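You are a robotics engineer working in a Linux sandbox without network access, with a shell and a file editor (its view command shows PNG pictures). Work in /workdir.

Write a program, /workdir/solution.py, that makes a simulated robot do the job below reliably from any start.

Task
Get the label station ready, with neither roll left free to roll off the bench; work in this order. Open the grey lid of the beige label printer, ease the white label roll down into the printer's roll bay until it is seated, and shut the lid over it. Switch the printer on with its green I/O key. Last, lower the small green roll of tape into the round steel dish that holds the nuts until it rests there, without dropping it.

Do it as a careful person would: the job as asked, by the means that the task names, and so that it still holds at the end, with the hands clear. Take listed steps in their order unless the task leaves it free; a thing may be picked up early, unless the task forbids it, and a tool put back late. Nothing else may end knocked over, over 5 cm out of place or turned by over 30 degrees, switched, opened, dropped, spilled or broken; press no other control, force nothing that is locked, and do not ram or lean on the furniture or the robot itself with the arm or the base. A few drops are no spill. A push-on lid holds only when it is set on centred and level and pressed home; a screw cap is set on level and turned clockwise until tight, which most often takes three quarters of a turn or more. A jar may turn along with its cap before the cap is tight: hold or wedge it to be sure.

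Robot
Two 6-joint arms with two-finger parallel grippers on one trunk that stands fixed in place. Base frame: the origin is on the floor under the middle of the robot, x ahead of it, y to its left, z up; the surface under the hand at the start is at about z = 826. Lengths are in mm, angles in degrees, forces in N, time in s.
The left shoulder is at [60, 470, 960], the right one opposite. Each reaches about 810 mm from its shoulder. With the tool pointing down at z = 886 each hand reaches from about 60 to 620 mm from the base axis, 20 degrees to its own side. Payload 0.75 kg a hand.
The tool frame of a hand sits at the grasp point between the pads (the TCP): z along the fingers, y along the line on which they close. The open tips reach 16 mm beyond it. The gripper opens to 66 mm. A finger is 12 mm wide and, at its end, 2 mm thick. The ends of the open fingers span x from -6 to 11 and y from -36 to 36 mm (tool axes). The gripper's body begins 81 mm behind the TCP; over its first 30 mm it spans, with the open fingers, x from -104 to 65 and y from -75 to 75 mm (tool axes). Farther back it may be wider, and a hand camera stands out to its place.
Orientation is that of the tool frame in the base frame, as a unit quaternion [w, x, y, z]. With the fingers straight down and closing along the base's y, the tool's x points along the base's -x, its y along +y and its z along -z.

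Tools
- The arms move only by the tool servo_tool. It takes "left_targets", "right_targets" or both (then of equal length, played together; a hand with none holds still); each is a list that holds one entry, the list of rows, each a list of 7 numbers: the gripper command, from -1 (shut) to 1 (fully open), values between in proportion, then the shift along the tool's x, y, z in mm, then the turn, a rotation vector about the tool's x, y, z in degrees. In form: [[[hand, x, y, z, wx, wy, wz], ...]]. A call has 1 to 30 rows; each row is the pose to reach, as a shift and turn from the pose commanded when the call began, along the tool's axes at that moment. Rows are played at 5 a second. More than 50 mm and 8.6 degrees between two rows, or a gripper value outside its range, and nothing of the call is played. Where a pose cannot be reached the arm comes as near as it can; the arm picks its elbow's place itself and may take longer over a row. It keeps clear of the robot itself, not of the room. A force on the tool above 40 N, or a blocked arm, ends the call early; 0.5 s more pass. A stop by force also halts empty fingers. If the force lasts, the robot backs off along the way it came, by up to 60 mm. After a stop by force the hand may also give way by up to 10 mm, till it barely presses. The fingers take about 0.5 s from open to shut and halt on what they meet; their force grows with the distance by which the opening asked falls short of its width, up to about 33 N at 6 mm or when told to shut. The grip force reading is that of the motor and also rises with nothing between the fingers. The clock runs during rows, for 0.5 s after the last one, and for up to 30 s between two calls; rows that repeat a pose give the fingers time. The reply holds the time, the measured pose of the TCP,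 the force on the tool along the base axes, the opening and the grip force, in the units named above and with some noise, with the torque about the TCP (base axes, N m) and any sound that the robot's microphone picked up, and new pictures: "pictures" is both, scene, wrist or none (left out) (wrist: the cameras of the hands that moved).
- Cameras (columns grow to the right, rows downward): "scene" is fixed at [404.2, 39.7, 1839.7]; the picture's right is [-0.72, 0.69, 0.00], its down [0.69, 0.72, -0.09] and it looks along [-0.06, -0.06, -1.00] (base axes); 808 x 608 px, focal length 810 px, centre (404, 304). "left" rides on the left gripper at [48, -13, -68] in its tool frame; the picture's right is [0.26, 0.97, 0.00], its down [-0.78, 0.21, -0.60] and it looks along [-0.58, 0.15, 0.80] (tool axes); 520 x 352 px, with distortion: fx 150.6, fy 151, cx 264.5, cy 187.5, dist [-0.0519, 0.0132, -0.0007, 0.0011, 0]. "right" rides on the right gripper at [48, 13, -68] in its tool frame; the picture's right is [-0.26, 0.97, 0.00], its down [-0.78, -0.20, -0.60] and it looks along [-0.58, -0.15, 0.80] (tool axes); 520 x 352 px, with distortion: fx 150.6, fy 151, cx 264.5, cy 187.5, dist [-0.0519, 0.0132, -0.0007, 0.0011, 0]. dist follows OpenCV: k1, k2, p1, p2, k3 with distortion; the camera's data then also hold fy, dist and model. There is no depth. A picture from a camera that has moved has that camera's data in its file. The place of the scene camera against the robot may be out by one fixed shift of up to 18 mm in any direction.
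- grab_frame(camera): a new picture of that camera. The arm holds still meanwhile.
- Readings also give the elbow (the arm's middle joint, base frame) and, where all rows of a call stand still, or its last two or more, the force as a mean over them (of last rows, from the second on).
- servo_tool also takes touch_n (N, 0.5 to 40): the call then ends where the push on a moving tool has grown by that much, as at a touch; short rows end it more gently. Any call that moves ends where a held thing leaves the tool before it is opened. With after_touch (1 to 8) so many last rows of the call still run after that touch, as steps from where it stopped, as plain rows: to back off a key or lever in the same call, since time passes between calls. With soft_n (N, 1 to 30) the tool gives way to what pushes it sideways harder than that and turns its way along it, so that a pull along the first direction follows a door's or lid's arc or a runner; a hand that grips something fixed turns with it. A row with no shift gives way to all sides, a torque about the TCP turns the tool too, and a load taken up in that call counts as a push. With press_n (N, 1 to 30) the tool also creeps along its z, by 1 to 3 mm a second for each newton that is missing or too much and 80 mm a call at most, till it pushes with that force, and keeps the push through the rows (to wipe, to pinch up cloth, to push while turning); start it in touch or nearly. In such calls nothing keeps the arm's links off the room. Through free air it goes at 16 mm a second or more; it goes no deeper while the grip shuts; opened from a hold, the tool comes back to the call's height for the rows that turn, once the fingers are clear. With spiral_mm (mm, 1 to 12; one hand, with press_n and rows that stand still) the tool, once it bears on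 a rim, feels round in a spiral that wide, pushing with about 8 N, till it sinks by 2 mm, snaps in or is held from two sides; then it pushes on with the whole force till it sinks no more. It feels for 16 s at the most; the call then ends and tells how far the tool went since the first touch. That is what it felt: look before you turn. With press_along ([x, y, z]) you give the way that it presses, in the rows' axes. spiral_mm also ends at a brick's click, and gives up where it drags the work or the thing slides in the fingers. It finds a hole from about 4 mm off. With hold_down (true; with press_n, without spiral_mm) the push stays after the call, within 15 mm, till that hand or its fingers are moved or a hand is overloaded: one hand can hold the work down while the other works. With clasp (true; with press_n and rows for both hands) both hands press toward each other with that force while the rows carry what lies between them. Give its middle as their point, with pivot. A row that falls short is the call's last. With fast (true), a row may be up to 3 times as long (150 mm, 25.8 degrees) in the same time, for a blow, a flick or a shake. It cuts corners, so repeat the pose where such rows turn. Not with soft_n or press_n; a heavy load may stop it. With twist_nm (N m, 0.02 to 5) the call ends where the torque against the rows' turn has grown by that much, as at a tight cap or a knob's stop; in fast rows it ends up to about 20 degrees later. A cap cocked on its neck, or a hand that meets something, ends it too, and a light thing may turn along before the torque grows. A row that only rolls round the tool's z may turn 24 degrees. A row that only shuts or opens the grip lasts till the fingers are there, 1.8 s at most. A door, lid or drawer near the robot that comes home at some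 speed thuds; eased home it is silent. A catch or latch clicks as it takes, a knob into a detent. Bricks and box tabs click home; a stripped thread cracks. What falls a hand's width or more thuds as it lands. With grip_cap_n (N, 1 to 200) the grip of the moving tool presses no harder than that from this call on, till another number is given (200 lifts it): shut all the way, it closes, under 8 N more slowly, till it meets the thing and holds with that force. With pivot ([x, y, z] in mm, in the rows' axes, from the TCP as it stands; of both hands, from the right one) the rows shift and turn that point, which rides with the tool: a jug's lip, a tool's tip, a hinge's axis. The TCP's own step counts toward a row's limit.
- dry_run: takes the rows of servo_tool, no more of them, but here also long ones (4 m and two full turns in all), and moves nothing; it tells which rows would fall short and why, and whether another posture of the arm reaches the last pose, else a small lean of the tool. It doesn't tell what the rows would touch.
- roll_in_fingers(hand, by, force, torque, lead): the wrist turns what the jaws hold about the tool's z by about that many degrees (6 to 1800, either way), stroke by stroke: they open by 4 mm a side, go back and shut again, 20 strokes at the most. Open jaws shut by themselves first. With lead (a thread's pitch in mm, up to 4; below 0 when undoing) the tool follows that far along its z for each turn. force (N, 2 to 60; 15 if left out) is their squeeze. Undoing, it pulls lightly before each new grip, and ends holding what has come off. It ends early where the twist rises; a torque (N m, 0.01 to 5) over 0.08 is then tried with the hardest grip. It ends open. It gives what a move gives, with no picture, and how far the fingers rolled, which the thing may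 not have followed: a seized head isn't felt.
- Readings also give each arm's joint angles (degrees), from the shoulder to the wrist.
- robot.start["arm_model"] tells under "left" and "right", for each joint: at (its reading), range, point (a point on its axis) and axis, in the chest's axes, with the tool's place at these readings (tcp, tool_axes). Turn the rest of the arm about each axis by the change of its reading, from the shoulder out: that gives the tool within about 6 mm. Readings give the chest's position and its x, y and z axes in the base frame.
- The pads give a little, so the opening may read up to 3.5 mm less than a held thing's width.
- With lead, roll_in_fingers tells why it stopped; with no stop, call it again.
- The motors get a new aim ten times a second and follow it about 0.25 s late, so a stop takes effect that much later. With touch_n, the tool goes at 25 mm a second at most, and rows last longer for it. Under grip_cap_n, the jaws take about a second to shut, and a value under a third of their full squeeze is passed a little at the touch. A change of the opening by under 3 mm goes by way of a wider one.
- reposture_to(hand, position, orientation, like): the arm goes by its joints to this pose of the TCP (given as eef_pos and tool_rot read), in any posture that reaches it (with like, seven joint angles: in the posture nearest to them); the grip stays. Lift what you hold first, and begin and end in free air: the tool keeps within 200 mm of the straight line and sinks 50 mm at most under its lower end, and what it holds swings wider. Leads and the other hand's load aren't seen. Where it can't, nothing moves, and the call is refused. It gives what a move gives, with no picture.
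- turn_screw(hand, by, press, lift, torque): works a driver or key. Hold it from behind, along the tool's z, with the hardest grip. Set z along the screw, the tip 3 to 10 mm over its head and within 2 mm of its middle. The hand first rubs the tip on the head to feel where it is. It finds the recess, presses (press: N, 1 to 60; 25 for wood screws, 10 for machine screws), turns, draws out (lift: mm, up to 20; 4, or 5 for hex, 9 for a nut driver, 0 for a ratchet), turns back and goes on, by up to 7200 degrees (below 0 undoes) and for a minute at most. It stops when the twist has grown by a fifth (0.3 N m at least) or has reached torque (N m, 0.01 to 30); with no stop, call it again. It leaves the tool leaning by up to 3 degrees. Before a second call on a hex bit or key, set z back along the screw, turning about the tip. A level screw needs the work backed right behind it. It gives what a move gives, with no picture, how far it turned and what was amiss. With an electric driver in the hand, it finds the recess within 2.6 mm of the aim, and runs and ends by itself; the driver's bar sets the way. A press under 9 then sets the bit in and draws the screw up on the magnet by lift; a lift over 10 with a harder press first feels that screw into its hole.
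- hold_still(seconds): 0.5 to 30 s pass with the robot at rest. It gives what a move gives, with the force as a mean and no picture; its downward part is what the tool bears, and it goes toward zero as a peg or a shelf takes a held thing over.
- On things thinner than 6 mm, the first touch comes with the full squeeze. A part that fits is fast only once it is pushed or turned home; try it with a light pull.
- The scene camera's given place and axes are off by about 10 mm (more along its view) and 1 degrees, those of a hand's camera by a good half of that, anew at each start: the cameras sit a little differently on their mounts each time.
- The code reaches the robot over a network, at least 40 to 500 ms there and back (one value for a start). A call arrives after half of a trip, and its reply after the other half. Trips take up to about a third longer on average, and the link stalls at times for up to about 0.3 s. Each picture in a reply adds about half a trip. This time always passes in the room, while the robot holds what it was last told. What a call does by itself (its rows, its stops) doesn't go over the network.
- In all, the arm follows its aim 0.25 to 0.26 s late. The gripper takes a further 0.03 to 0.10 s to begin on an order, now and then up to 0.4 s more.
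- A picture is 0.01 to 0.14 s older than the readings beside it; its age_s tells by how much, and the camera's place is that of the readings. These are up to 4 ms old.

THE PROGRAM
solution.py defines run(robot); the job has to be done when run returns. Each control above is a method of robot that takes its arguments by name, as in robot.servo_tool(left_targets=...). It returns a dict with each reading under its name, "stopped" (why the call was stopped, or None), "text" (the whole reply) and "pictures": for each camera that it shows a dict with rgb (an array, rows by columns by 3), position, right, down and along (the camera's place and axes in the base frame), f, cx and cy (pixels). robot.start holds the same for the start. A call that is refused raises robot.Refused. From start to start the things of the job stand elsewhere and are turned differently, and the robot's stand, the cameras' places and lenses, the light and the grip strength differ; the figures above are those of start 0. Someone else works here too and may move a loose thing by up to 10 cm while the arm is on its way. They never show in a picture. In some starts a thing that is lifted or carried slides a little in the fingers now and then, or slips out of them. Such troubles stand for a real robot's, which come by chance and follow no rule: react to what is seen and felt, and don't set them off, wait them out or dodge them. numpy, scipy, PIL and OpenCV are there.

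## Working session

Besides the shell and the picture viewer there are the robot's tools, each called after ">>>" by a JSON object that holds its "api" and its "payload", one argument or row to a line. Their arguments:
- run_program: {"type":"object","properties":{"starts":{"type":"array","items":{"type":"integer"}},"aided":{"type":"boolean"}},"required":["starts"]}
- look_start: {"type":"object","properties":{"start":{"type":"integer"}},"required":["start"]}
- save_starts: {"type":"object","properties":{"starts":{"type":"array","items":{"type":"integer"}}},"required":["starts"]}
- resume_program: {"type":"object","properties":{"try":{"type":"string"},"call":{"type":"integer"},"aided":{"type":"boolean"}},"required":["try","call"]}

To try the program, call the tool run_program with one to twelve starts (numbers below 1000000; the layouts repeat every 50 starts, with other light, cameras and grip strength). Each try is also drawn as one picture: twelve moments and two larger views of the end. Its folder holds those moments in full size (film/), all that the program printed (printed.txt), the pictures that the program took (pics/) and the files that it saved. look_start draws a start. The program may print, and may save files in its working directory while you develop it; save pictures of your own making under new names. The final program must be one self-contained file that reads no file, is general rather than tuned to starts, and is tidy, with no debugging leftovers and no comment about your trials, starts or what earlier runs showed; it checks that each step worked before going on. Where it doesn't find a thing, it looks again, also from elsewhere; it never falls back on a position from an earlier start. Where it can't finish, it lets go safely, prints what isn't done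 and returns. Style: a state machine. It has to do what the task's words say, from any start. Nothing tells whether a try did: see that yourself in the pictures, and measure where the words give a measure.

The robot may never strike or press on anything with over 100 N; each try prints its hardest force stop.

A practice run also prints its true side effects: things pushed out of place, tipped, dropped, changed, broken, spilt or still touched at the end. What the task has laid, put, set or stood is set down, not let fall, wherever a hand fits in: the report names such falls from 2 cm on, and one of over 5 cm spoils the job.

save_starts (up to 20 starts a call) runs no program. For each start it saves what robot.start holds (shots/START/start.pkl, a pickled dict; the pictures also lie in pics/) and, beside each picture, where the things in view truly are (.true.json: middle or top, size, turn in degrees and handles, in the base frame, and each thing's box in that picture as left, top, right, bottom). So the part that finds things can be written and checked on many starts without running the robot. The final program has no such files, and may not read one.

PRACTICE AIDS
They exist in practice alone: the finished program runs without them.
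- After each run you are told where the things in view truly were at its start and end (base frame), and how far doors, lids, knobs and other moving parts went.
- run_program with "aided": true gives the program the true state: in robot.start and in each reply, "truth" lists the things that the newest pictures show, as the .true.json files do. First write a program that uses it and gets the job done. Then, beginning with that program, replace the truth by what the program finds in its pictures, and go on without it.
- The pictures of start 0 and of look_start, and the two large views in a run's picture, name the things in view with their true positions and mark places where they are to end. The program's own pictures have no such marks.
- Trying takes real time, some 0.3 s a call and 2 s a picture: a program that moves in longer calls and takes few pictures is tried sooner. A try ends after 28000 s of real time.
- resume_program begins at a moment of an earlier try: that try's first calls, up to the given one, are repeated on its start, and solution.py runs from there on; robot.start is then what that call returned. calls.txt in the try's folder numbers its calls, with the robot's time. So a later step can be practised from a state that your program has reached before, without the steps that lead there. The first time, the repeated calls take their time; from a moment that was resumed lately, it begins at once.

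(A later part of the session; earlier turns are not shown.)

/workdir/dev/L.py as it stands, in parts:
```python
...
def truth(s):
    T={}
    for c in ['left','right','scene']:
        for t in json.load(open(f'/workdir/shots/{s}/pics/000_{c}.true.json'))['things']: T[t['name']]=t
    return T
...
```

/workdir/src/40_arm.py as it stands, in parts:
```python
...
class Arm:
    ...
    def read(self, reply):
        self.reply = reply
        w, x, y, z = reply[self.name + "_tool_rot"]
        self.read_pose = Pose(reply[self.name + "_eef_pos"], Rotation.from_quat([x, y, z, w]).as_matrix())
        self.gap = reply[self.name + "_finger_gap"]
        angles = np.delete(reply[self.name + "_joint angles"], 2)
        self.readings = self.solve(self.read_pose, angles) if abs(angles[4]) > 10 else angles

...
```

```bash
cd /workdir && cat src/30_models.py src/40_arm.py
```

```text
# ---------------------------------------------------------------- shapes of the hand and the things (mm)

BENCH_Z = 826.0
LIGHT, DARK = 1.0, 0.0

TIP_X, TIP_Z, TOE_IN = 3.0, 15.5, 0.096
FINGER_FACE_LINES = [((-1.5, 15.5), (-24.2, -48.7), 24), ((-0.5, 15.5), (7.3, 15.5), 4),
                     ((10.8, 1.3), (19.0, -37.7), 8), ((0.5, -7.0), (-16.8, -56.2), 8),
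                     ((3.2, -7.0), (11.0, -43.7), 8), ((11.0, -43.7), (19.8, -53.2), 4),
                     ((-16.0, -56.5), (18.0, -56.5), 8)]


def finger_edges(gap):
    edges = NO_EDGES
    for side in (-1, 1):
        for start, end, count in FINGER_FACE_LINES:
            ends = [(x, side * (gap / 2 + TOE_IN * (TIP_Z - z)), z) for x, z in (start, end)]
            edges += line(*ends, UP, count, ANY)
        edges += line((7.8, side * (gap / 2 + 3.2), TIP_Z), (14.9, side * (gap / 2 + 15.1), -15.7), UP, 18, ANY)
    return edges


def finger_hulls(gap):
    """Corner points of convex pieces that together cover the fingers, in the tool frame."""
    sections = [(TIP_Z, -1.5, 8.0, 3.2), (-16, -12.7, 15.5, 16), (-39, -21, 21, 24), (-46, -23.5, 27.5, 26),
                (-53, -25.5, 29.5, 27), (-66, -24, 27, 28)]
    rings = [[[(x, side * (gap / 2 + y), z) for x in (far, near_x) for y in (TOE_IN * (TIP_Z - z), back)]
              for z, far, near_x, back in sections] for side in (-1, 1)]
    return [np.array(a + b) for finger in rings for a, b in zip(finger, finger[1:])]


class Block:
    """A box with rounded edges, LIGHT or DARK; a shade of None marks one that only hides things."""

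    def __init__(self, x, y, z, shade=None, rounding=0.0, pose=Pose()):
        self.low, self.high = np.array([x, y, z], float).T
        self.shade, self.rounding, self.pose = shade, rounding, pose

    def hits(self, eye, rays):
        """How far along each ray the box begins; infinite for a miss."""
        origin, rays = self.pose.inv()(eye), rays @ self.pose.R + 1e-9
        ends = np.array([(self.low - origin) / rays, (self.high - origin) / rays])
        enter, leave = ends.min(0).max(1), ends.max(0).min(1)
        return np.where((enter < leave) & (enter > 0), enter, np.inf)

    def distance(self, points):
        local = self.pose.inv()(points)
        return np.linalg.norm(np.maximum(np.maximum(self.low - local, local - self.high), 0), axis=-1)

    def outline(self, eye, pitch):
        """Its silhouette from this eye, with the outward side as the bright one; also the points
        of the unrounded box that belong to it."""
        eye, edges, sharp = self.pose.inv()(eye), NO_EDGES, [np.zeros((0, 3))]
        bounds, axes = np.array([self.low, self.high]), np.eye(3)
        facing = np.array([eye < self.low, eye > self.high])
        for along, (a, b) in enumerate(((1, 2), (0, 2), (0, 1))):
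            count = int((self.high - self.low)[along] // pitch)
            for i, j in ((0, 0), (0, 1), (1, 0), (1, 1)):
                if count == 0 or facing[i, a] == facing[j, b]:
                    continue
                ends = np.array([self.low + self.rounding, self.high - self.rounding])
                ends[:, a], ends[:, b] = bounds[i, a], bounds[j, b]
                corner = (2 * i - 1) * axes[a] + (2 * j - 1) * axes[b]
                out = unit(np.cross(axes[along], ends[0] - eye))
                out *= np.sign(out @ corner)
                sharp.append(line(*ends, out, count).points)
                edges += line(*(ends + self.rounding * (out - corner)), out, count)
        return edges.placed(self.pose), self.pose(np.vstack(sharp))


def unblocked(edges, eye, blocks):
    if not len(edges) or not blocks:
        return edges
    reach = np.linalg.norm(edges.points - eye, axis=1)
    return edges[np.min([b.hits(eye, unit(edges.points - eye)) for b in blocks], 0) > reach - 3]


def block_edges(blocks, eye, pitch):
    """The visible silhouette edges of a group of blocks that part two different shades."""
    edges = NO_EDGES
    shades = np.array([np.nan if b.shade is None else b.shade for b in blocks] + [DARK])
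    for block in blocks:
        if block.shade is None:
            continue
        outline, sharp = block.outline(eye, pitch)
        rays = unit(sharp + 0.3 * outline.bright - eye)
        depths = np.array([b.hits(eye, rays) for b in blocks] + [np.full(len(rays), 1e9)])
        beyond = shades[depths.argmin(0)] - block.shade
        keep = (depths.min(0) > np.linalg.norm(sharp - eye, axis=1) - 3) & (np.abs(beyond) == 1)
        edges += Edges(outline.points, outline.tangents, outline.bright * beyond[:, None])[keep]
    return edges


# The printer's frame lies midway between its two keys, level with their tops: x back, y left, z up.
PANEL_Z = 903.0
POWER_KEY, PRINT_KEY = vec(0, 40, 0), vec(0, -40, 0)
HINGE = vec(180, 0, 0)
BAY_X, BAY_HALF_WIDTH, BAY_FLOOR = 103.0, 47.0, -65.0
BODY_BLOCKS = [Block((-20, 51), (-65, 65), (-69, -1), LIGHT, 6), Block((157, 180), (-65, 65), (-69, -1), LIGHT, 6),
               Block((51, 157), (47, 65), (-69, -1), LIGHT, 6), Block((51, 157), (-65, -47), (-69, -1), LIGHT, 6),
               Block((51, 157), (-47, 47), (-69, BAY_FLOOR), DARK),            # floor of the bay
               Block((-10, 6.8), (-25, 25), (-2, -0.7), DARK),                 # display
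               Block((40, 49.7), (-43.7, 43.7), (-10, 0), DARK, 4.9),          # platen
               Block((-21, -19), (-45.5, 45.5), (-21.8, -16.4), DARK),         # label slot
               Block((-56, -20), (-45, 45), (-30, -23), None)]                 # tray


def lid_pose(angle):
    """Carries points of the shut lid to where they are at this opening."""
    return Pose(HINGE, rot_y(angle)) @ Pose(-HINGE)


def lid_blocks(angle):
    return [Block((32.5, 180), (-64, 64), (0.4, 41), DARK, 1, lid_pose(angle)),
            Block((16, 32.5), (-30, 30), (29, 35), DARK, 2, lid_pose(angle))]  # tab


def printer_edges(eye, lid_angle):
    blocks = BODY_BLOCKS + lid_blocks(lid_angle)
    keys = ring(POWER_KEY, 9.1, 1, 16, vec(0.7, 0, 0.3)) + ring(PRINT_KEY, 11, 1, 16, vec(0.7, 0.3, 0))
    return block_edges(blocks, eye, 5.0) + (unblocked(keys, eye, blocks) if eye[2] > 5 else NO_EDGES)


# The label roll's frame lies in its middle, with z along its axis.
ROLL_RADIUS, ROLL_HALF, CORE_RADIUS, CORE_RING = 38.0, 40.0, 12.5, 14.0


def cylinder_edges(eye, radius, half, count, mix=GREY):
    """The silhouette of a cylinder round z that is brighter than what is round it."""
    edges = NO_EDGES
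    for end in (-1, 1):
        rim = ring(vec(0, 0, end * half), radius, 1, count)
        side_seen = np.sum((eye - rim.points) * rim.bright, 1) > 0
        inward = -rim.bright if end * eye[2] > half else -end * UP
        edges += Edges(rim.points, rim.tangents, inward, mix)[side_seen != (end * eye[2] > half)]
    off_axis = np.hypot(eye[0], eye[1])
    if off_axis > radius + 1:
        for side in (-1, 1):
            spoke = level(heading(eye) + side * np.degrees(np.arccos(radius / off_axis)))
            steps = max(int(count * half / (np.pi * radius)), 1)
            edges += line(radius * spoke - half * UP, radius * spoke + half * UP, -spoke, steps, mix)
    return edges


def roll_edges(eye):
    edges = cylinder_edges(eye, ROLL_RADIUS, ROLL_HALF, 48)
    if abs(eye[2]) - ROLL_HALF > 0.15 * np.linalg.norm(eye):
        edges += ring(vec(0, 0, np.sign(eye[2]) * ROLL_HALF), CORE_RING, 1, 20, vec(0, 0.3, 0.7))
    return edges


def seen_from(view, model, *args):
    """A target for fit_edges, from a model that takes the eye's place in the thing's frame."""
    return view, lambda pose: model(pose.inv()(view.pose.p), *args)


def calibrate_mount(view, gap):
    """The correction to a hand camera's pose in the tool frame, and the share of the fingers' edges that fit."""
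    edges = finger_edges(gap)
    targets = [(view, lambda pose: edges)]
    starts = best_shifts(targets, Pose(), lattice((16, 16, 22), 2), 2.5, 4)
    fits = [fit_edges(targets, pose, near(Pose(), 6, 0.5), (6, 4, 3, 2, 2), 3) for pose in starts]
    fit = max(fits, key=lambda fit: fit.fitting)
    return fit.pose.inv(), fit.fitting / max(fit.tried, 1)


# ---------------------------------------------------------------- the arms

SHOULDER = vec(60, 470, 960)
UPPER_ARM, FOREARM, WRIST_TO_TCP, ELBOW_OFFSET = 305.9, 300.0, 199.7, 11.3
JOINT_LOW, JOINT_HIGH = vec(-175, -104, 2, -175, -105, -175), vec(175, 70, 178, 175, 126, 175)
OFFSET_SPREAD = vec(0.7, 0.4, 0.4, 2.5, 2.5, 2.5)
# Friction leaves a joint this far from its command, by the way that it last turned.
# The shoulder's friction grows as it leans out.
PLAY_RISING, PLAY_FALLING = vec(-0.14, 0.2, -0.02, -0.25, -0.27, -0.2), vec(0.18, 2.1, 0.9, 0.16, 0.24, 0.23)
PLAY_LIMIT = vec(0.15, 0.8, 0.4)
WIDE, SHUT = 66.0, 0.0


class Trouble(Exception):
    """A step did not go as planned."""


def pointing(azimuth, dip, roll=0.0):
    """Axes of a tool that points this way, dipped below the level; at roll 0 its camera is underneath."""
    return rot_z(azimuth) @ rot_y(dip - 90) @ np.diag([-1.0, 1.0, -1.0]) @ rot_z(roll)


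def tool_at(point, axes, spot=vec(TIP_X, 0, TIP_Z)):
    """The tool pose that brings a spot of the tool (the finger tips, unless told) to this point."""
    return Pose(point - axes @ spot, axes)


def between(start, end, mm, degrees):
    """Evenly spaced poses after start, up to end."""
    step = start.step_to(end)
    count = int(np.ceil(max(np.linalg.norm(step[:3]) / mm, np.linalg.norm(step[3:]) / degrees, 1e-3)))
    return [start.nudged(step * (k + 1) / count) for k in range(count)]


class Arm:
    """One arm: its kinematics, its moves, and its camera. pose and joints are the true ones, that is
    the readings with the joints' zero offsets added; command is in the terms of the readings."""

    def __init__(self, robot, name):
        self.robot, self.name = robot, name
        self.side = 1 if name == "right" else -1
        self.shoulder = SHOULDER * vec(1, -self.side, 1)
        self.offsets, self.rising, self.extra_play = np.zeros(6), np.ones(6, bool), np.zeros((2, 6))
        self.read(robot.start)
        self.command, self.opening = self.read_pose, WIDE
        self.camera = self.given_camera = self.read_pose.inv() @ View(robot.start["pictures"][name]).pose

    def read(self, reply):
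        self.reply = reply
        w, x, y, z = reply[self.name + "_tool_rot"]
        self.read_pose = Pose(reply[self.name + "_eef_pos"], Rotation.from_quat([x, y, z, w]).as_matrix())
        self.gap = reply[self.name + "_finger_gap"]
        angles = np.delete(reply[self.name + "_joint angles"], 2)
        self.readings = self.solve(self.read_pose, angles) if abs(angles[4]) > 10 else angles

    @property
    def joints(self):
        return self.readings + self.offsets

    @property
    def pose(self):
        return self.links(self.joints)[2]

    def links(self, joints):
        """The elbow, the wrist and the tool pose at these joint angles."""
        q = joints * vec(self.side, 1, 1, self.side, 1, self.side)
        forearm = rot_z(q[0]) @ rot_y(q[1] + q[2])
        elbow = self.shoulder + rot_z(q[0]) @ rot_y(q[1] + ELBOW_OFFSET) @ UP * UPPER_ARM
        wrist = elbow + FOREARM * forearm[:, 2]
        axes = forearm @ rot_z(q[3]) @ rot_y(q[4]) @ rot_z(q[5])
        return elbow, wrist, Pose(wrist + WRIST_TO_TCP * axes[:, 2], axes)

    def postures(self, pose):
        """The two sets of joint angles for a pose, one for each way that the wrist can bend."""
        wrist = pose.p - WRIST_TO_TCP * pose.R[:, 2] - self.shoulder
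        bend = np.arccos(np.clip((wrist @ wrist - UPPER_ARM ** 2 - FOREARM ** 2) / (2 * UPPER_ARM * FOREARM), -1, 1))
        lean = np.degrees(np.arctan2(np.hypot(*wrist[:2]), wrist[2])
                          - np.arctan2(FOREARM * np.sin(bend), UPPER_ARM + FOREARM * np.cos(bend)))
        bend = np.degrees(bend)
        hand = (rot_z(heading(wrist)) @ rot_y(lean + bend)).T @ pose.R
        q = vec(heading(wrist), lean - ELBOW_OFFSET, bend + ELBOW_OFFSET, heading(hand[:, 2]),
                np.degrees(np.arccos(np.clip(hand[2, 2], -1, 1))), 0)
        q[5] = heading((rot_z(q[3]) @ rot_y(q[4])).T @ hand[:, 0])
        q *= vec(self.side, 1, 1, self.side, 1, self.side)
        return q, wrap(q * vec(1, 1, 1, 1, -1, 1) + vec(0, 0, 0, 180, 0, 180))

    def solve(self, pose, like):
        return min(self.postures(pose), key=lambda q: np.abs(wrap(q - like)).sum())

    @staticmethod
    def leeway(joints):
        """Degrees to the nearest joint limit, or to a stretched elbow."""
        return min(np.min(joints - JOINT_LOW), np.min(JOINT_HIGH - joints), joints[2] - ELBOW_OFFSET - 15)

    def play(self, joints):
        """How far each joint will rest from its command."""
        falling = PLAY_FALLING * vec(1, 1 + (joints[1] - 10) / 100, 1, 1, 1, 1)
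        return np.where(self.rising, PLAY_RISING + self.extra_play[1], falling + self.extra_play[0])

    def aim(self, joints):
        """The joint angles to command so that the arm truly gets to these."""
        return joints - self.offsets - self.play(joints)

    def follow(self, *targets, pace=25.0, free=True, **options):
        """Moves straight through the targets: poses, or pairs of a pose and an opening of the fingers.

        pace is the length of a row. free says that nothing touches the hand, so that the joints' play
        can be learnt from where it ends. Returns why it stopped early, or None."""
        last, joints, turning_point, rows = self.pose, self.joints, self.joints, []
        for target in targets:
            goal, opening = target if isinstance(target, tuple) else (target, self.opening)
            poses = between(last, goal, pace, min(pace / 2, 6))
            for pose, gap in zip(poses, np.linspace(self.opening, opening, len(poses) + 1)[1:]):
                before, joints = joints, self.solve(pose, joints)
                if self.leeway(joints) < 0:
                    raise Trouble(f"the {self.name} arm cannot reach there")
                back = np.where(self.rising, turning_point - joints, joints - turning_point)
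                self.rising = self.rising ^ (back > 0.08)
                turning_point = np.where((back > 0.08) | (back < 0), joints, turning_point)
                if not rows and pace < 10:
                    rows.append((self.links(self.aim(before))[2], self.opening))
                rows.append((self.links(self.aim(joints))[2], gap))
            last, self.opening = goal, opening
        started = self.joints
        stopped = self.play_rows(rows, options)
        if free and not stopped:
            self.learn_play(started)
        return stopped

    def play_rows(self, rows, options):
        steps = []
        for pose, gap in rows:
            steps += [(p, gap) for p in between(steps[-1][0] if steps else self.command, pose, 48, 8.3)]
        for first in range(0, len(steps), 30):
            chunk, origin = steps[first:first + 30], self.command.inv()
            table = [[gap / WIDE * 2 - 1, *origin(pose.p), *rotvec(origin.R @ pose.R)] for pose, gap in chunk]
            targets = {self.name + "_targets": [np.round(table, 4).tolist()]}
            self.read(self.robot.servo_tool(**targets, **options))
            if self.reply["stopped"]:
                self.command = self.read_pose
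                return self.reply["stopped"]
            self.command = chunk[-1][0]
        return None

    def learn_play(self, started):
        surprise = self.readings - self.solve(self.command, self.readings) - self.play(self.joints)
        for joint in np.flatnonzero(np.abs(self.joints - started)[:3] > 0.15):
            extra = self.extra_play[int(self.rising[joint])]
            extra[joint] = np.clip(extra[joint] + 0.5 * surprise[joint], -PLAY_LIMIT[joint], PLAY_LIMIT[joint])

    def go(self, *targets, **options):
        """As follow, where an early stop is a trouble."""
        stopped = self.follow(*targets, **options)
        if stopped:
            raise Trouble(f"the {self.name} arm stopped: {stopped}")

    def settle(self, pose, within=1.5):
        """Goes to a pose and corrects until it is there."""
        for _ in range(3):
            miss = self.pose.step_to(pose)
            if np.linalg.norm(miss[:3]) < within and np.linalg.norm(miss[3:]) < 1:
                return
            self.go(pose, pace=np.clip(np.linalg.norm(miss[:3]) / 2, 6, 20))

    def grip(self, opening, wait=2, **options):
        """Moves the fingers alone."""
        self.opening = opening
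        return self.play_rows([(self.command, opening)] * wait, options)

    def swing(self, joints):
        """Goes to these joint angles by turning the joints."""
        self.rising = joints > self.joints
        aim = self.aim(joints)
        pose = self.links(aim)[2]
        x, y, z, w = Rotation.from_matrix(pose.R).as_quat().tolist()
        self.read(self.robot.reposture_to(hand=self.name, position=pose.p.tolist(), orientation=[w, x, y, z],
                                          like=np.insert(aim, 2, 0).tolist()))
        self.command = self.read_pose if self.reply["stopped"] else pose
        if self.reply["stopped"]:
            raise Trouble(f"the {self.name} arm stopped: {self.reply['stopped']}")

    def calibrate(self, picture):
        """Finds from the fingers in a picture where the hand's camera truly sits."""
        view = View(picture)
        view.pose = self.given_camera
        mount, share = calibrate_mount(view, self.gap)
        if share > 0.5:
            self.camera = mount @ self.given_camera
        return share > 0.5

    def look(self):
        """A new picture of the hand's camera, placed by the arm's readings, the fingers masked."""
        view = View(self.robot.grab_frame(camera=self.name)["pictures"][self.name])
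        view.pose = self.pose @ self.camera
        for hull in finger_hulls(self.gap):
            view.hide(self.pose(hull), 3)
        return view


def calibrate_arms(arms, sightings, printer):
    """Finds the joints' zero offsets from sightings of the printer in different postures.

    A sighting holds the arm, its readings, the printer's pose in the tool frame, and the fit's firmness.
    Returns the printer's pose and each sighting's misfit in mm."""
    spread = np.r_[np.tile(OFFSET_SPREAD, len(arms)), 100, 100, 1, 30]
    noise = np.diag([1, 1, 1, 0.1, 0.1, 0.1])
    weights = [np.linalg.cholesky(np.linalg.inv(np.linalg.inv(s[3] + 1e-3 * np.eye(6)) + noise)).T for s in sightings]

    def placed(x):
        return printer.nudged(np.r_[x[-4:-1], 0, 0, x[-1]])

    def misfits(x):
        offsets = dict(zip(arms, x[:-4].reshape(-1, 6)))
        return [placed(x).step_to(arm.links(readings + offsets[arm])[2] @ seen) for arm, readings, seen, _ in sightings]

    solution = least_squares(lambda x: np.concatenate([w @ m for w, m in zip(weights, misfits(x))] + [x / spread]),
                             np.zeros(len(spread)), loss="soft_l1", f_scale=2).x
    for arm, offsets in zip(arms, solution[:-4].reshape(-1, 6)):
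        arm.offsets = offsets
    return placed(solution), np.linalg.norm(np.array(misfits(solution))[:, :3], axis=1)
```

```bash
cd /workdir && cat dev/mk.sh dev/H.py dev/L.py dev/e8.py dev/e9.py dev/mont.py
```

```text
#!/bin/sh
cd /workdir; cat src/[0-8]*.py dev/H.py "$@" > solution.py
# ---- dev harness
import pickle, time
np.set_printoptions(precision=1,suppress=True,linewidth=220)
LOG=[]; T={}; NOTES=[]
class Spy:
    def __init__(s,robot):
        s.r=robot; s.start=robot.start; s.Refused=robot.Refused; s.t=0; s.note('start',{},robot.start)
    def note(s,name,kw,r):
        for k in r.get('truth') or []: T[k['name']]=k
        s.t=r.get('t',s.t); LOG.append((name,kw,r))
        ex=[l for l in r['text'].split('\n') if not l.startswith(('left_','right_','t:','chest','taken')) and 'joints allow' not in l and l.strip()]
        if ex and name!='start': print(f'   [{len(LOG)-1}] t{s.t:.0f}',' | '.join(ex)[:200])
    def __getattr__(s,name):
        f=getattr(s.r,name)
        def call(**kw):
            r=f(**kw); s.note(name,kw,r); return r
        return call
def show(a,tag,want=None):
    r=a.reply; h=a.name
    print(f"{tag:8s} [{len(LOG)-1}] {h[0]}",a.pose.p,'' if want is None else want.step_to(a.pose),'F',np.array(r[h+'_force']),'gap',a.gap,r[h+'_finger_force'],'J',np.round(a.joints))
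def draw(view,edges=None,s=2,gamma=.75,label=None):
    o=(255*(view.rgb[:,:,::-1]/255.)**gamma).astype(np.uint8)
    o=cv2.resize(o,None,fx=s,fy=s,interpolation=cv2.INTER_CUBIC)
    for e,c in zip(edges if isinstance(edges,list) else [edges],[(0,0,255),(0,255,0),(255,0,255)]):
        if e is None or not len(e): continue
        px=view.project(e.points)
        for p in (px[view.shows(px)]+.5)*s-.5: cv2.circle(o,tuple(np.round(p*8).astype(int)),8,c,-1,cv2.LINE_AA,3)
    cv2.putText(o,str(label),(5,16),0,.5,(0,255,255),1)
    return o
def snap(tag,view,*things):
    """things: (pose, model, args...)"""
    es=[m(p.inv()(view.pose.p),*a).placed(p) for p,m,*a in things]
    cv2.imwrite(f'v{len(LOG)-1:03d}_{tag}.jpg',draw(view,es,1.5,label=f'{len(LOG)-1} {tag}'))
def save(): pickle.dump(LOG,open('log.pkl','wb'))
def true_printer():
    t=T['printer lid']; return Pose(np.array(t['pivot'])-HINGE)
def true_roll():
    t=T['label roll']; return Pose(t['centre'],rot_z(t['yaw'])@rot_y(90))
import glob,pickle,json,sys
for _f in sorted(glob.glob('/workdir/src/[0-8]*.py')): exec(compile(open(_f).read(),_f,'exec'))
np.set_printoptions(precision=2,suppress=True,linewidth=200)
def q2R(q): return Rotation.from_quat([q[1],q[2],q[3],q[0]]).as_matrix()
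def truth(s):
    T={}
    for c in ['left','right','scene']:
        for t in json.load(open(f'/workdir/shots/{s}/pics/000_{c}.true.json'))['things']: T[t['name']]=t
    return T
def start(s): return pickle.load(open(f'/workdir/shots/{s}/start.pkl','rb'))
def toolpose(r,h): return Pose(r[h+'_eef_pos'],q2R(r[h+'_tool_rot']))
def draw(view,edges=None,s=2,gamma=.75,col=(0,0,255),label=None,box=None):
    o=(255*(view.rgb[:,:,::-1]/255.)**gamma).astype(np.uint8)
    o[view.hidden>0]=(o[view.hidden>0]*[1,.7,.7]).astype(np.uint8)
    x0,y0,x1,y1=box or (0,0,o.shape[1],o.shape[0])
    o=cv2.warpAffine(o,np.array([[s,0,(.5-x0)*s-.5],[0,s,(.5-y0)*s-.5]]),(int((x1-x0)*s),int((y1-y0)*s)),flags=cv2.INTER_CUBIC)
    for e,c in zip(edges if isinstance(edges,list) else [edges],[col,(0,255,0),(255,0,255),(255,255,0)]):
        if e is None or not len(e): continue
        for p in (view.project(e.points if isinstance(e,Edges) else e)+.5-[x0,y0])*s-.5:
            if np.all(np.abs(p)<5000): cv2.circle(o,tuple(np.round(p*8).astype(int)),8,c,-1,cv2.LINE_AA,3)
    if label is not None: cv2.putText(o,str(label),(5,16),0,.5,(0,255,255),1)
    return o
def sheet(ims,cols,f='/workdir/dev/c.jpg'):
    h=max(i.shape[0] for i in ims); w=max(i.shape[1] for i in ims)
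    ims=[cv2.copyMakeBorder(i,0,h-i.shape[0],0,w-i.shape[1],0) for i in ims]
    while len(ims)%cols: ims.append(ims[0]*0)
    cv2.imwrite(f,np.vstack([np.hstack(ims[i:i+cols]) for i in range(0,len(ims),cols)]))
def tview(r,h):
    v=View(r['pictures'][h]); v.pose=toolpose(r,h).inv()@v.pose; return v
def wview(r,h,mount):
    v=tview(r,h); t=toolpose(r,h); v.pose=t@mount@v.pose
    for hull in finger_hulls(r[h+'_finger_gap']): v.hide(t(hull),3)
    return v
class Replay:
    """feeds logged replies to Arm objects"""
    def __init__(s,run):
        s.log=pickle.load(open(f'/workdir/runs/{run}/log.pkl','rb')); s.start=s.log[0][2]
        s.arms={h:Arm(s,h) for h in('left','right')}
        for h,a in s.arms.items(): a.calibrate(s.start['pictures'][h])
        s.T={}
    def grab_frame(s,camera): return s.cur
    def __iter__(s):
        for i,(n,kw,r) in enumerate(s.log):
            s.cur=r
            for k in r.get('truth') or []: s.T[k['name']]=k
            if 'left_eef_pos' in r:
                for h,a in s.arms.items():
                    before=a.joints; a.read(r); a.moved=np.where(np.abs(a.joints-before)>.2,np.sign(a.joints-before),getattr(a,'moved',np.zeros(6)))
                    if n=='reposture_to' and kw['hand']==h: a.command=Pose(kw['position'],q2R(kw['orientation']))
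                    elif n=='servo_tool' and h+'_targets' in kw:
                        row=kw[h+'_targets'][0][-1]; a.command=a.command@Pose(row[1:4],turn(row[4:]))
                        if r['stopped']: a.command=a.read_pose
            yield i,n,kw,r
    def printer(s): return Pose(np.array(s.T['printer lid']['pivot'])-HINGE)
LID_GAP=34
def cage(printer,angle,back=0.):
    lid=printer@lid_pose(angle)
    z=printer.R@pointing(-50,18+0.1*angle)[:,2]
    y=unit(np.cross(z,lid.R[:,0])); R=np.column_stack([np.cross(y,z),y,z])
    return tool_at(lid([24.5,6-0.05*angle,32+0.065*angle])-back*z,R)
def park(L,R):
    L.go(Pose([270,380,1150],pointing(0,90)),pace=30); R.go(Pose([270,-420,1150],pointing(0,90)),pace=30)
def look_printer(a,P,lid,span=15,tag='printer'):
    v=a.look(); P2,f,t=search_fit([seen_from(v,printer_edges,lid)],P,(span,)*3,near(P,span,2.5))
    print('   fit',tag,f,t,'vs true',true_printer().step_to(P2)); snap(tag,v,(P2,printer_edges,lid)); return P2
def goto(a,pose):
    q=min((q for q in a.postures(pose) if a.leeway(q)>0),key=lambda q:np.abs(q-a.joints).sum()); a.swing(q)
def run(robot):
  robot=Spy(robot)
  try:
    L,R=Arm(robot,'left'),Arm(robot,'right')
    for a in (L,R): a.calibrate(robot.start['pictures'][a.name])
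    park(L,R); robot.grab_frame(camera='scene')
    P=true_printer()
    p=cage(P,0,70).shifted([0,0,30]); print(L.postures(p))
    goto(L,p); show(L,'pre',p)
    P=look_printer(L,P,0)
    p=cage(P,0,35); L.go((p,LID_GAP)); L.settle(p); show(L,'near',p)
    P=look_printer(L,P,0,6)
    p=cage(P,0,35); L.settle(p); p=cage(P,0); L.go(p,pace=6); show(L,'in',p)
    look_printer(L,P,0,6)
    for ths in ([2,4,6,8,10],[15,20,25,30],[35,40,45],[50,55,60],[65,70,75],[80,85,90],[95,99]):
        L.go(*[cage(P,t) for t in ths],pace=9,free=False); show(L,f'arc{ths[-1]}',cage(P,ths[-1])); look_printer(L,P,T['printer lid']['now'],6); print('   lid',T['printer lid']['now'])
    L.go(cage(P,99,50)); robot.hold_still(seconds=3); L.look(); print('   lid',T['printer lid']['now'])
    th=T['printer lid']['now']; L.go(cage(P,th),pace=6); L.look(); print('   lid',T['printer lid']['now'])
    for ths in ([90,85,80],[75,70],[65,60],[55,50],[45,40],[35,30],[25,20],[15,10],[5,0]):
        L.go(*[cage(P,t) for t in ths],pace=9,free=False); show(L,f'arc{ths[-1]}',cage(P,ths[-1])); robot.hold_still(seconds=1); L.look(); print('   lid',T['printer lid']['now'])
    L.go(cage(P,0,50)); L.look(); print('   lid',T['printer lid']['now'])
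  finally: save()
def hull(a,q):
    e,w,p=a.links(q)
    pts=[(3,35,15),(3,-35,15),(0,75,-88),(0,-75,-88),(-120,0,-100),(-120,0,-135),(70,0,-60),(70,0,-100),(0,0,-200)]
    return np.vstack([p(pts),[(w+e)/2]])
def run(robot):
  robot=Spy(robot); rng=np.random.default_rng(3)
  try:
    L,R=Arm(robot,'left'),Arm(robot,'right')
    for a in (L,R): a.calibrate(robot.start['pictures'][a.name])
    home={a.name:Pose([270,-a.side*400,1150],pointing(0,90)) for a in (L,R)}
    for a in (L,R): a.swing(a.postures(home[a.name])[0])
    robot.grab_frame(camera='scene'); P=true_printer()
    def ok(a,q):
        H=hull(a,q)-P.p
        return a.leeway(q)>6 and H[:,2].min()>70 and not np.any((H[:,0]>170)&((H[:,2]<170)|(H[:,1]>90))) and np.all(np.hypot(*(H+P.p)[:,:2].T)>190)
    for a in (L,R):
        n=0
        for k in range(20000):
            A=pointing(a.side*rng.uniform(0,100),rng.uniform(25,85),rng.uniform(-110,110))
            look=A@unit(vec(-.15,0,1)); cam=P([10,0,0])-look*rng.uniform(140,220)
            pose=Pose(cam-A@a.camera.p,A); q=a.postures(pose)[rng.integers(2)]
            if abs(q[4])<12 or not all(ok(a,a.joints+(q-a.joints)*s) for s in np.linspace(.1,1,10)): continue
            try:
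                a.swing(q); a.look()
                if n%2: 
                    q2=q+rng.choice([-1.5,1.5],6); 
                    if ok(a,q2): a.go(a.links(q2)[2],pace=9); a.look()
            except (robot.Refused,Trouble) as e: print('refused',str(e)[:100])
            n+=1
            if n==16: break
        a.go(a.pose.shifted([-30,-a.side*30,40])); a.swing(a.postures(home[a.name])[0])
  finally: save()
import sys,glob,cv2,numpy as np
# usage: mont.py out cols scale files...
out,cols,sc=sys.argv[1],int(sys.argv[2]),float(sys.argv[3])
ims=[]
for f in sys.argv[4:]:
    im=cv2.imread(f)
    if im.shape[1]>600: im=cv2.resize(im,(520,391),interpolation=cv2.INTER_AREA)[20:372] if sc<1.5 else im
    im=cv2.resize(im,(int(520*sc),int(352*sc)),interpolation=cv2.INTER_CUBIC)
    cv2.putText(im,'/'.join(f.split('/')[-3::2])[:-4],(5,16),0,.55,(0,255,255),1); ims.append(im)
while len(ims)%cols: ims.append(ims[0]*0)
cv2.imwrite(out,np.vstack([np.hstack(ims[i:i+cols]) for i in range(0,len(ims),cols)]))
```

View /workdir/start0/pics/000_scene.png

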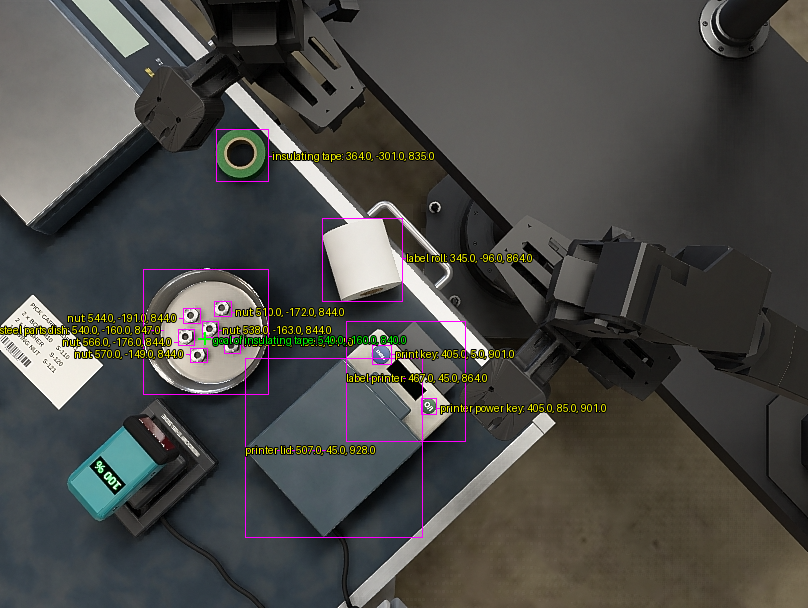

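```bash
cd /workdir && python3 - <<'E'
exec(open('dev/L.py').read())
T=truth(0)
for k,t in T.items(): print(k,{a:b for a,b in t.items() if a not in('name','box')})
print()
for s in range(20):
    T=truth(s)
    g=lambda n,k='centre': np.array(T[n].get(k,T[n].get('top'))) if n in T else None
    print(s,'piv',g('printer lid','pivot'),'roll',g('label roll'),T.get('label roll',{}).get('yaw'),[ (n,g(n)) for n in T if 'tape' in n or 'dish' in n])
E
```

```text
printer lid {'centre': [507.0, 45.0, 928.0], 'handles': [[427.0, 45.0, 933.0]], 'moves': 'turns', 'axis': [0.0, 1.0, 0.0], 'pivot': [585.0, 45.0, 903.0], 'now': -0.0, 'shut_open': [0.0, 105.0]}
label roll {'centre': [345.0, -96.0, 864.0], 'size': [80.0, 76.0, 76.0], 'yaw': -116.0, 'tilt': 0, 'foot_top_z': [826.0, 902.0]}
printer power key {'centre': [405.0, 85.0, 901.0], 'handles': [[405.0, 85.0, 903.0]], 'moves': 'slides', 'axis': [0.0, 0.0, -1.0], 'now': -0.0, 'shut_open': [0.0, 2.0]}
insulating tape {'centre': [364.0, -301.0, 835.0], 'size': [62.0, 62.0, 19.0], 'yaw': 36.0, 'tilt': 0, 'foot_top_z': [826.0, 845.0]}
parts dish {'top': [540.0, -160.0, 840.0], 'size': [94.0, 94.0], 'yaw': -90.0}
print key {'centre': [405.0, 5.0, 901.0], 'handles': [[405.0, 5.0, 903.0]], 'moves': 'slides', 'axis': [0.0, 0.0, -1.0], 'now': -0.0, 'shut_open': [0.0, 2.0]}
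label printer {'centre': [467.0, 45.0, 864.0], 'size': [130.0, 236.0, 77.0], 'yaw': -90.0, 'tilt': 0, 'foot_top_z': [826.0, 903.0]}
nut {'centre': [570.0, -149.0, 844.0], 'size': [19.0, 16.0, 8.0], 'yaw': -44.0, 'tilt': 0, 'foot_top_z': [840.0, 848.0]}
steel parts dish {'centre': [540.0, -160.0, 847.0], 'size': [150.0, 146.0, 42.0], 'yaw': -90.0, 'tilt': 0, 'foot_top_z': [826.0, 868.0]}

0 piv [585.  45. 903.] roll [345. -96. 864.] -116.0 [('insulating tape', array([ 364., -301.,  835.])), ('parts dish', array([ 540., -160.,  840.])), ('steel parts dish', array([ 540., -160.,  847.]))]
1 piv [485. 145. 903.] roll [237. -71. 864.] -94.0 [('insulating tape', array([ 298., -167.,  835.])), ('parts dish', array([440., -60., 840.]))]
2 piv [535.  95. 903.] roll [330. -30. 864.] 100.0 [('insulating tape', array([ 362., -269.,  835.])), ('parts dish', array([ 490., -110.,  840.])), ('steel parts dish', array([ 490., -110.,  847.]))]
3 piv [535.  95. 903.] roll [295. -93. 864.] -61.0 [('insulating tape', array([ 441., -248.,  835.])), ('parts dish', array([ 490., -110.,  840.])), ('steel parts dish', array([ 490., -110.,  847.]))]
4 piv [485. 145. 903.] roll [259. -82. 864.] -16.0 [('insulating tape', array([ 241., -190.,  835.])), ('parts dish', array([440., -60., 840.]))]
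5 piv [535.  95. 903.] roll [302. -61. 864.] 110.0 [('insulating tape', array([ 296., -225.,  835.])), ('parts dish', array([ 490., -110.,  840.])), ('steel parts dish', array([ 490., -110.,  847.]))]
6 piv [535. 145. 903.] roll [326. -22. 864.] -21.0 [('insulating tape', array([ 447., -213.,  835.])), ('parts dish', array([490., -60., 840.])), ('steel parts dish', array([490., -60., 847.]))]
7 piv [585.  45. 903.] roll [ 397. -234.  864.] -24.0 [('insulating tape', array([ 523., -292.,  835.])), ('parts dish', array([ 540., -160.,  840.])), ('steel parts dish', array([ 540., -160.,  847.]))]
8 piv [535. 145. 903.] roll [ 285. -104.  864.] 87.0 [('insulating tape', array([ 531., -227.,  835.])), ('parts dish', array([490., -60., 840.])), ('steel parts dish', array([490., -60., 847.]))]
9 piv [535.  45. 903.] roll [ 354. -152.  864.] 15.0 [('insulating tape', array([ 328., -307.,  835.])), ('parts dish', array([ 490., -160.,  840.])), ('steel parts dish', array([ 490., -160.,  847.]))]
10 piv [585.  95. 903.] roll [350. -60. 864.] -14.0 [('insulating tape', array([ 361., -260.,  835.])), ('parts dish', array([ 540., -110.,  840.])), ('steel parts dish', array([ 540., -110.,  847.]))]
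11 piv [585.  95. 903.] roll [391. -76. 864.] 13.0 [('insulating tape', array([ 362., -229.,  835.])), ('parts dish', array([ 540., -110.,  840.])), ('steel parts dish', array([ 540., -110.,  847.]))]
12 piv [585. 145. 903.] roll [343. -84. 864.] 120.0 [('insulating tape', array([ 532., -192.,  835.])), ('parts dish', array([540., -60., 840.]))]
13 piv [485. 145. 903.] roll [276. -38. 864.] -36.0 [('insulating tape', array([ 320., -205.,  835.])), ('parts dish', array([440., -60., 840.]))]
14 piv [535.  95. 903.] roll [ 304. -169.  864.] 43.0 [('insulating tape', array([ 419., -260.,  835.])), ('parts dish', array([ 490., -110.,  840.])), ('steel parts dish', array([ 490., -110.,  847.]))]
15 piv [535.  45. 903.] roll [ 353. -132.  864.] -167.0 [('insulating tape', array([ 499., -320.,  835.])), ('parts dish', array([ 490., -160.,  840.])), ('steel parts dish', array([ 490., -160.,  847.]))]
16 piv [585. 145. 903.] roll [339. -29. 864.] 95.0 [('insulating tape', array([ 413., -180.,  835.])), ('parts dish', array([540., -60., 840.]))]
17 piv [485.  95. 903.] roll [236. -65. 864.] -85.0 [('insulating tape', array([ 261., -179.,  835.])), ('parts dish', array([ 440., -110.,  840.])), ('steel parts dish', array([ 440., -110.,  847.]))]
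18 piv [535.  45. 903.] roll [ 285. -162.  864.] -177.0 [('insulating tape', array([ 527., -322.,  835.])), ('parts dish', array([ 490., -160.,  840.])), ('steel parts dish', array([ 490., -160.,  847.]))]
19 piv [585.  95. 903.] roll [ 353. -167.  864.] -69.0 [('insulating tape', array([ 445., -282.,  835.])), ('parts dish', array([ 540., -110.,  840.])), ('steel parts dish', array([ 540., -110.,  847.]))]
```

```bash
cd /workdir && ls runs && python3 - <<'E'
exec(open('dev/L.py').read())
import os
d=sorted(glob.glob('runs/010*'))[0]
log=pickle.load(open(d+'/log.pkl','rb'))
prev=log[0][2]
for n,kw,r in log[1:]:
    if 'left_eef_pos' not in r: continue
    if n=='reposture_to':
        h=kw['hand']; dq=np.array(r[h+'_joint angles'])-prev[h+'_joint angles']
        print(h,round(r['t']-prev['t'],1),np.round(dq), np.round(np.array(r[h+'_joint angles'])-kw['like'],1), [l for l in r['text'].split('\n') if not l.startswith(('left_','right_','t:','chest'))][:2])
    prev=r
E
grep -h refused runs/010*/printed.txt | cut -c1-200 | sort | uniq -c
```

```text
002_start0
003_start0
004_start0
005_start11
006_start3
007_start3
007_start6
008_start7
009_start0
010_start0
010_start11
010_start3
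left 2.5 [-41. -48.   0.  61.   0. -15. -41.] [ 0.5  1.4  0.  -0.4 -0.1  0.2  0.5] []
right 1.4 [-31. -30.   0.  33.  -0.  -6. -31.] [ 0.2  1.3  0.  -0.4  0.1  0.2  0.1] []
left 4.0 [  46.   39.    0.   -2.  138. -160. -128.] [-0.1  0.2  0.   0.7 -0.1  0.4  0.4] []
left 3.6 [ -14.   20.    0.  -44. -142.  137.  110.] [ 0.1  0.6  0.   0.4  0.3  0.1 -0.5] []
left 1.0 [ 4. -5.  0.  6. -3. -1. -5.] [-0.2  3.1  0.  -0.7  0.2  0.5  0.2] []
left 3.8 [  17.  -22.    0.   48.  137. -135.  -91.] [-0.2  2.4  0.  -0.4  0.2  0.1  0.2] []
left 3.2 [ -22.   10.    0.  -25. -124.  112.   45.] [0.2 0.3 0.  0.7 0.  0.  0.1] []
left 2.5 [  8.  -8.   0.  15. -24.  -8. 128.] [-0.3  2.3  0.  -0.1  0.5  0.  -0.5] []
left 2.7 [  -2.    3.    0.  -14.   13.   12. -148.] [ 0.2  0.2  0.   0.8 -0.2 -0.1  0.3] []
left 3.0 [ -7.  10.   0. -12.   8.  14. 162.] [ 0.   0.4  0.   0.8  0.1 -0.  -0.6] []
left 2.7 [  -3.   -1.    0.    2.   11.  -11. -144.] [ 0.2  2.5  0.   0.  -0.4  0.1  0.4] []
left 4.4 [  -2.    4.    0.   -5. -176. -139.  170.] [ 0.2  0.5  0.   0.5 -0.  -0.  -0.2] []
left 1.3 [  3. -10.   0.  22.  -7.  20.  -6.] [-0.1  2.5  0.  -0.4 -0.2 -0.7  0.5] []
left 3.7 [ 12.  -2.   0.  -2. 148. 112. -64.] [-0.2  1.4  0.   0.7  0.1 -0.3 -0.2] []
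left 3.0 [ -13.   14.    0.  -19.   28.   12. -172.] [ 0.1  0.4  0.   0.7 -0.1 -0.   0.2] []
left 3.9 [  -6.  -30.    0.   57. -135.  -89.  242.] [ 0.1  2.   0.  -0.4 -1.  -0.1  0.8] []
left 3.4 [   5.   30.    0.  -60.  131.   89. -167.] [ 0.2  0.5  0.   0.5 -0.4  0.3  0.2] []
left 4.4 [ -10.  -12.    0.   26. -158. -126.  195.] [ 0.2  2.3  0.  -0.   0.2  0.4 -0.3] []
left 4.6 [ -20.  -29.    0.    2.  152.  161. -131.] [ 0.   0.6  0.   0.8  0.  -0.2 -0.4] []
right 4.1 [  44.   46.    0.  -18.  163. -155.  140.] [-0.   0.4  0.   0.9 -0.5  0.1  0. ] []
right 3.8 [ -15.   -8.    0.   10. -140.   90. -229.] [ 0.1  2.3  0.  -0.1  0.1 -0.2  0.1] []
right 1.5 [  9.  11.   0. -22. -27.  16.  50.] [-0.2  0.2  0.   1.1  0.4 -0.3 -0.5] []
right 1.3 [ -6.  13.   0. -24.  13.  20. -24.] [ 0.2  0.1  0.   1.6 -0.3 -0.8  0.1] []
right 2.5 [ -3.  -2.   0.   6.  -4.  -5. 127.] [ 0.1  2.6  0.   0.1  0.2  0.  -0.4] []
right 1.8 [  5. -27.   0.  48. -14. -46.  -7.] [-0.1  2.3  0.  -0.4  0.3  0.6 -0.1] []
right 1.4 [-10.  15.   0. -26.  27.  27. -46.] [ 0.2  0.2  0.   1.2 -0.4 -0.4  0.4] []
right 1.2 [ -8.   8.   0. -13.  14.  16. -14.] [ 0.2  0.3  0.   0.9 -0.8 -0.3  0.7] []
right 1.9 [ 22.  -0.   0.  -7. -38.   2. -83.] [-0.   2.4  0.   0.9 -0.1 -0.2  0.3] []
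right 3.1 [ 12.  -6.   0.  17. -32.  -7. 175.] [-0.2  2.4  0.  -0.   0.4 -0.  -0.2] []
right 3.1 [ -19.    9.    0.  -23.   45.    9. -172.] [ 0.2  0.5  0.   0.8 -0.2 -0.1  0.1] []
right 3.3 [  21.  -10.    0.   36.  119. -128.  -31.] [-0.1  2.5  0.  -0.  -0.2  0.3  0.3] []
right 3.6 [ -19.   19.    0.  -47. -129.  138.  182.] [ 0.1  0.4  0.   0.9  0.2 -0.1 -0.4] []
right 3.7 [ -17.  -20.    0.   43. -133. -146.  -67.] [ 0.1  2.6  0.  -0.2  0.2  0.1 -0.2] []
right 4.2 [ 13. -12.   0.  24. 175.  79. -85.] [-0.1  2.2  0.  -0.2 -0.2  0.1 -0.2] []
right 4.4 [  -8.    5.    0.  -12. -180.  -58.  224.] [ 0.2  0.2  0.   0.9  0.2  0.4 -0.4] []
right 3.8 [ -22.  -30.    0.   -2.  141.  151. -142.] [ 0.4  1.1  0.   0.7 -0.5 -0.2  0. ] []
      1 refused it found no way there; nothing moved
```

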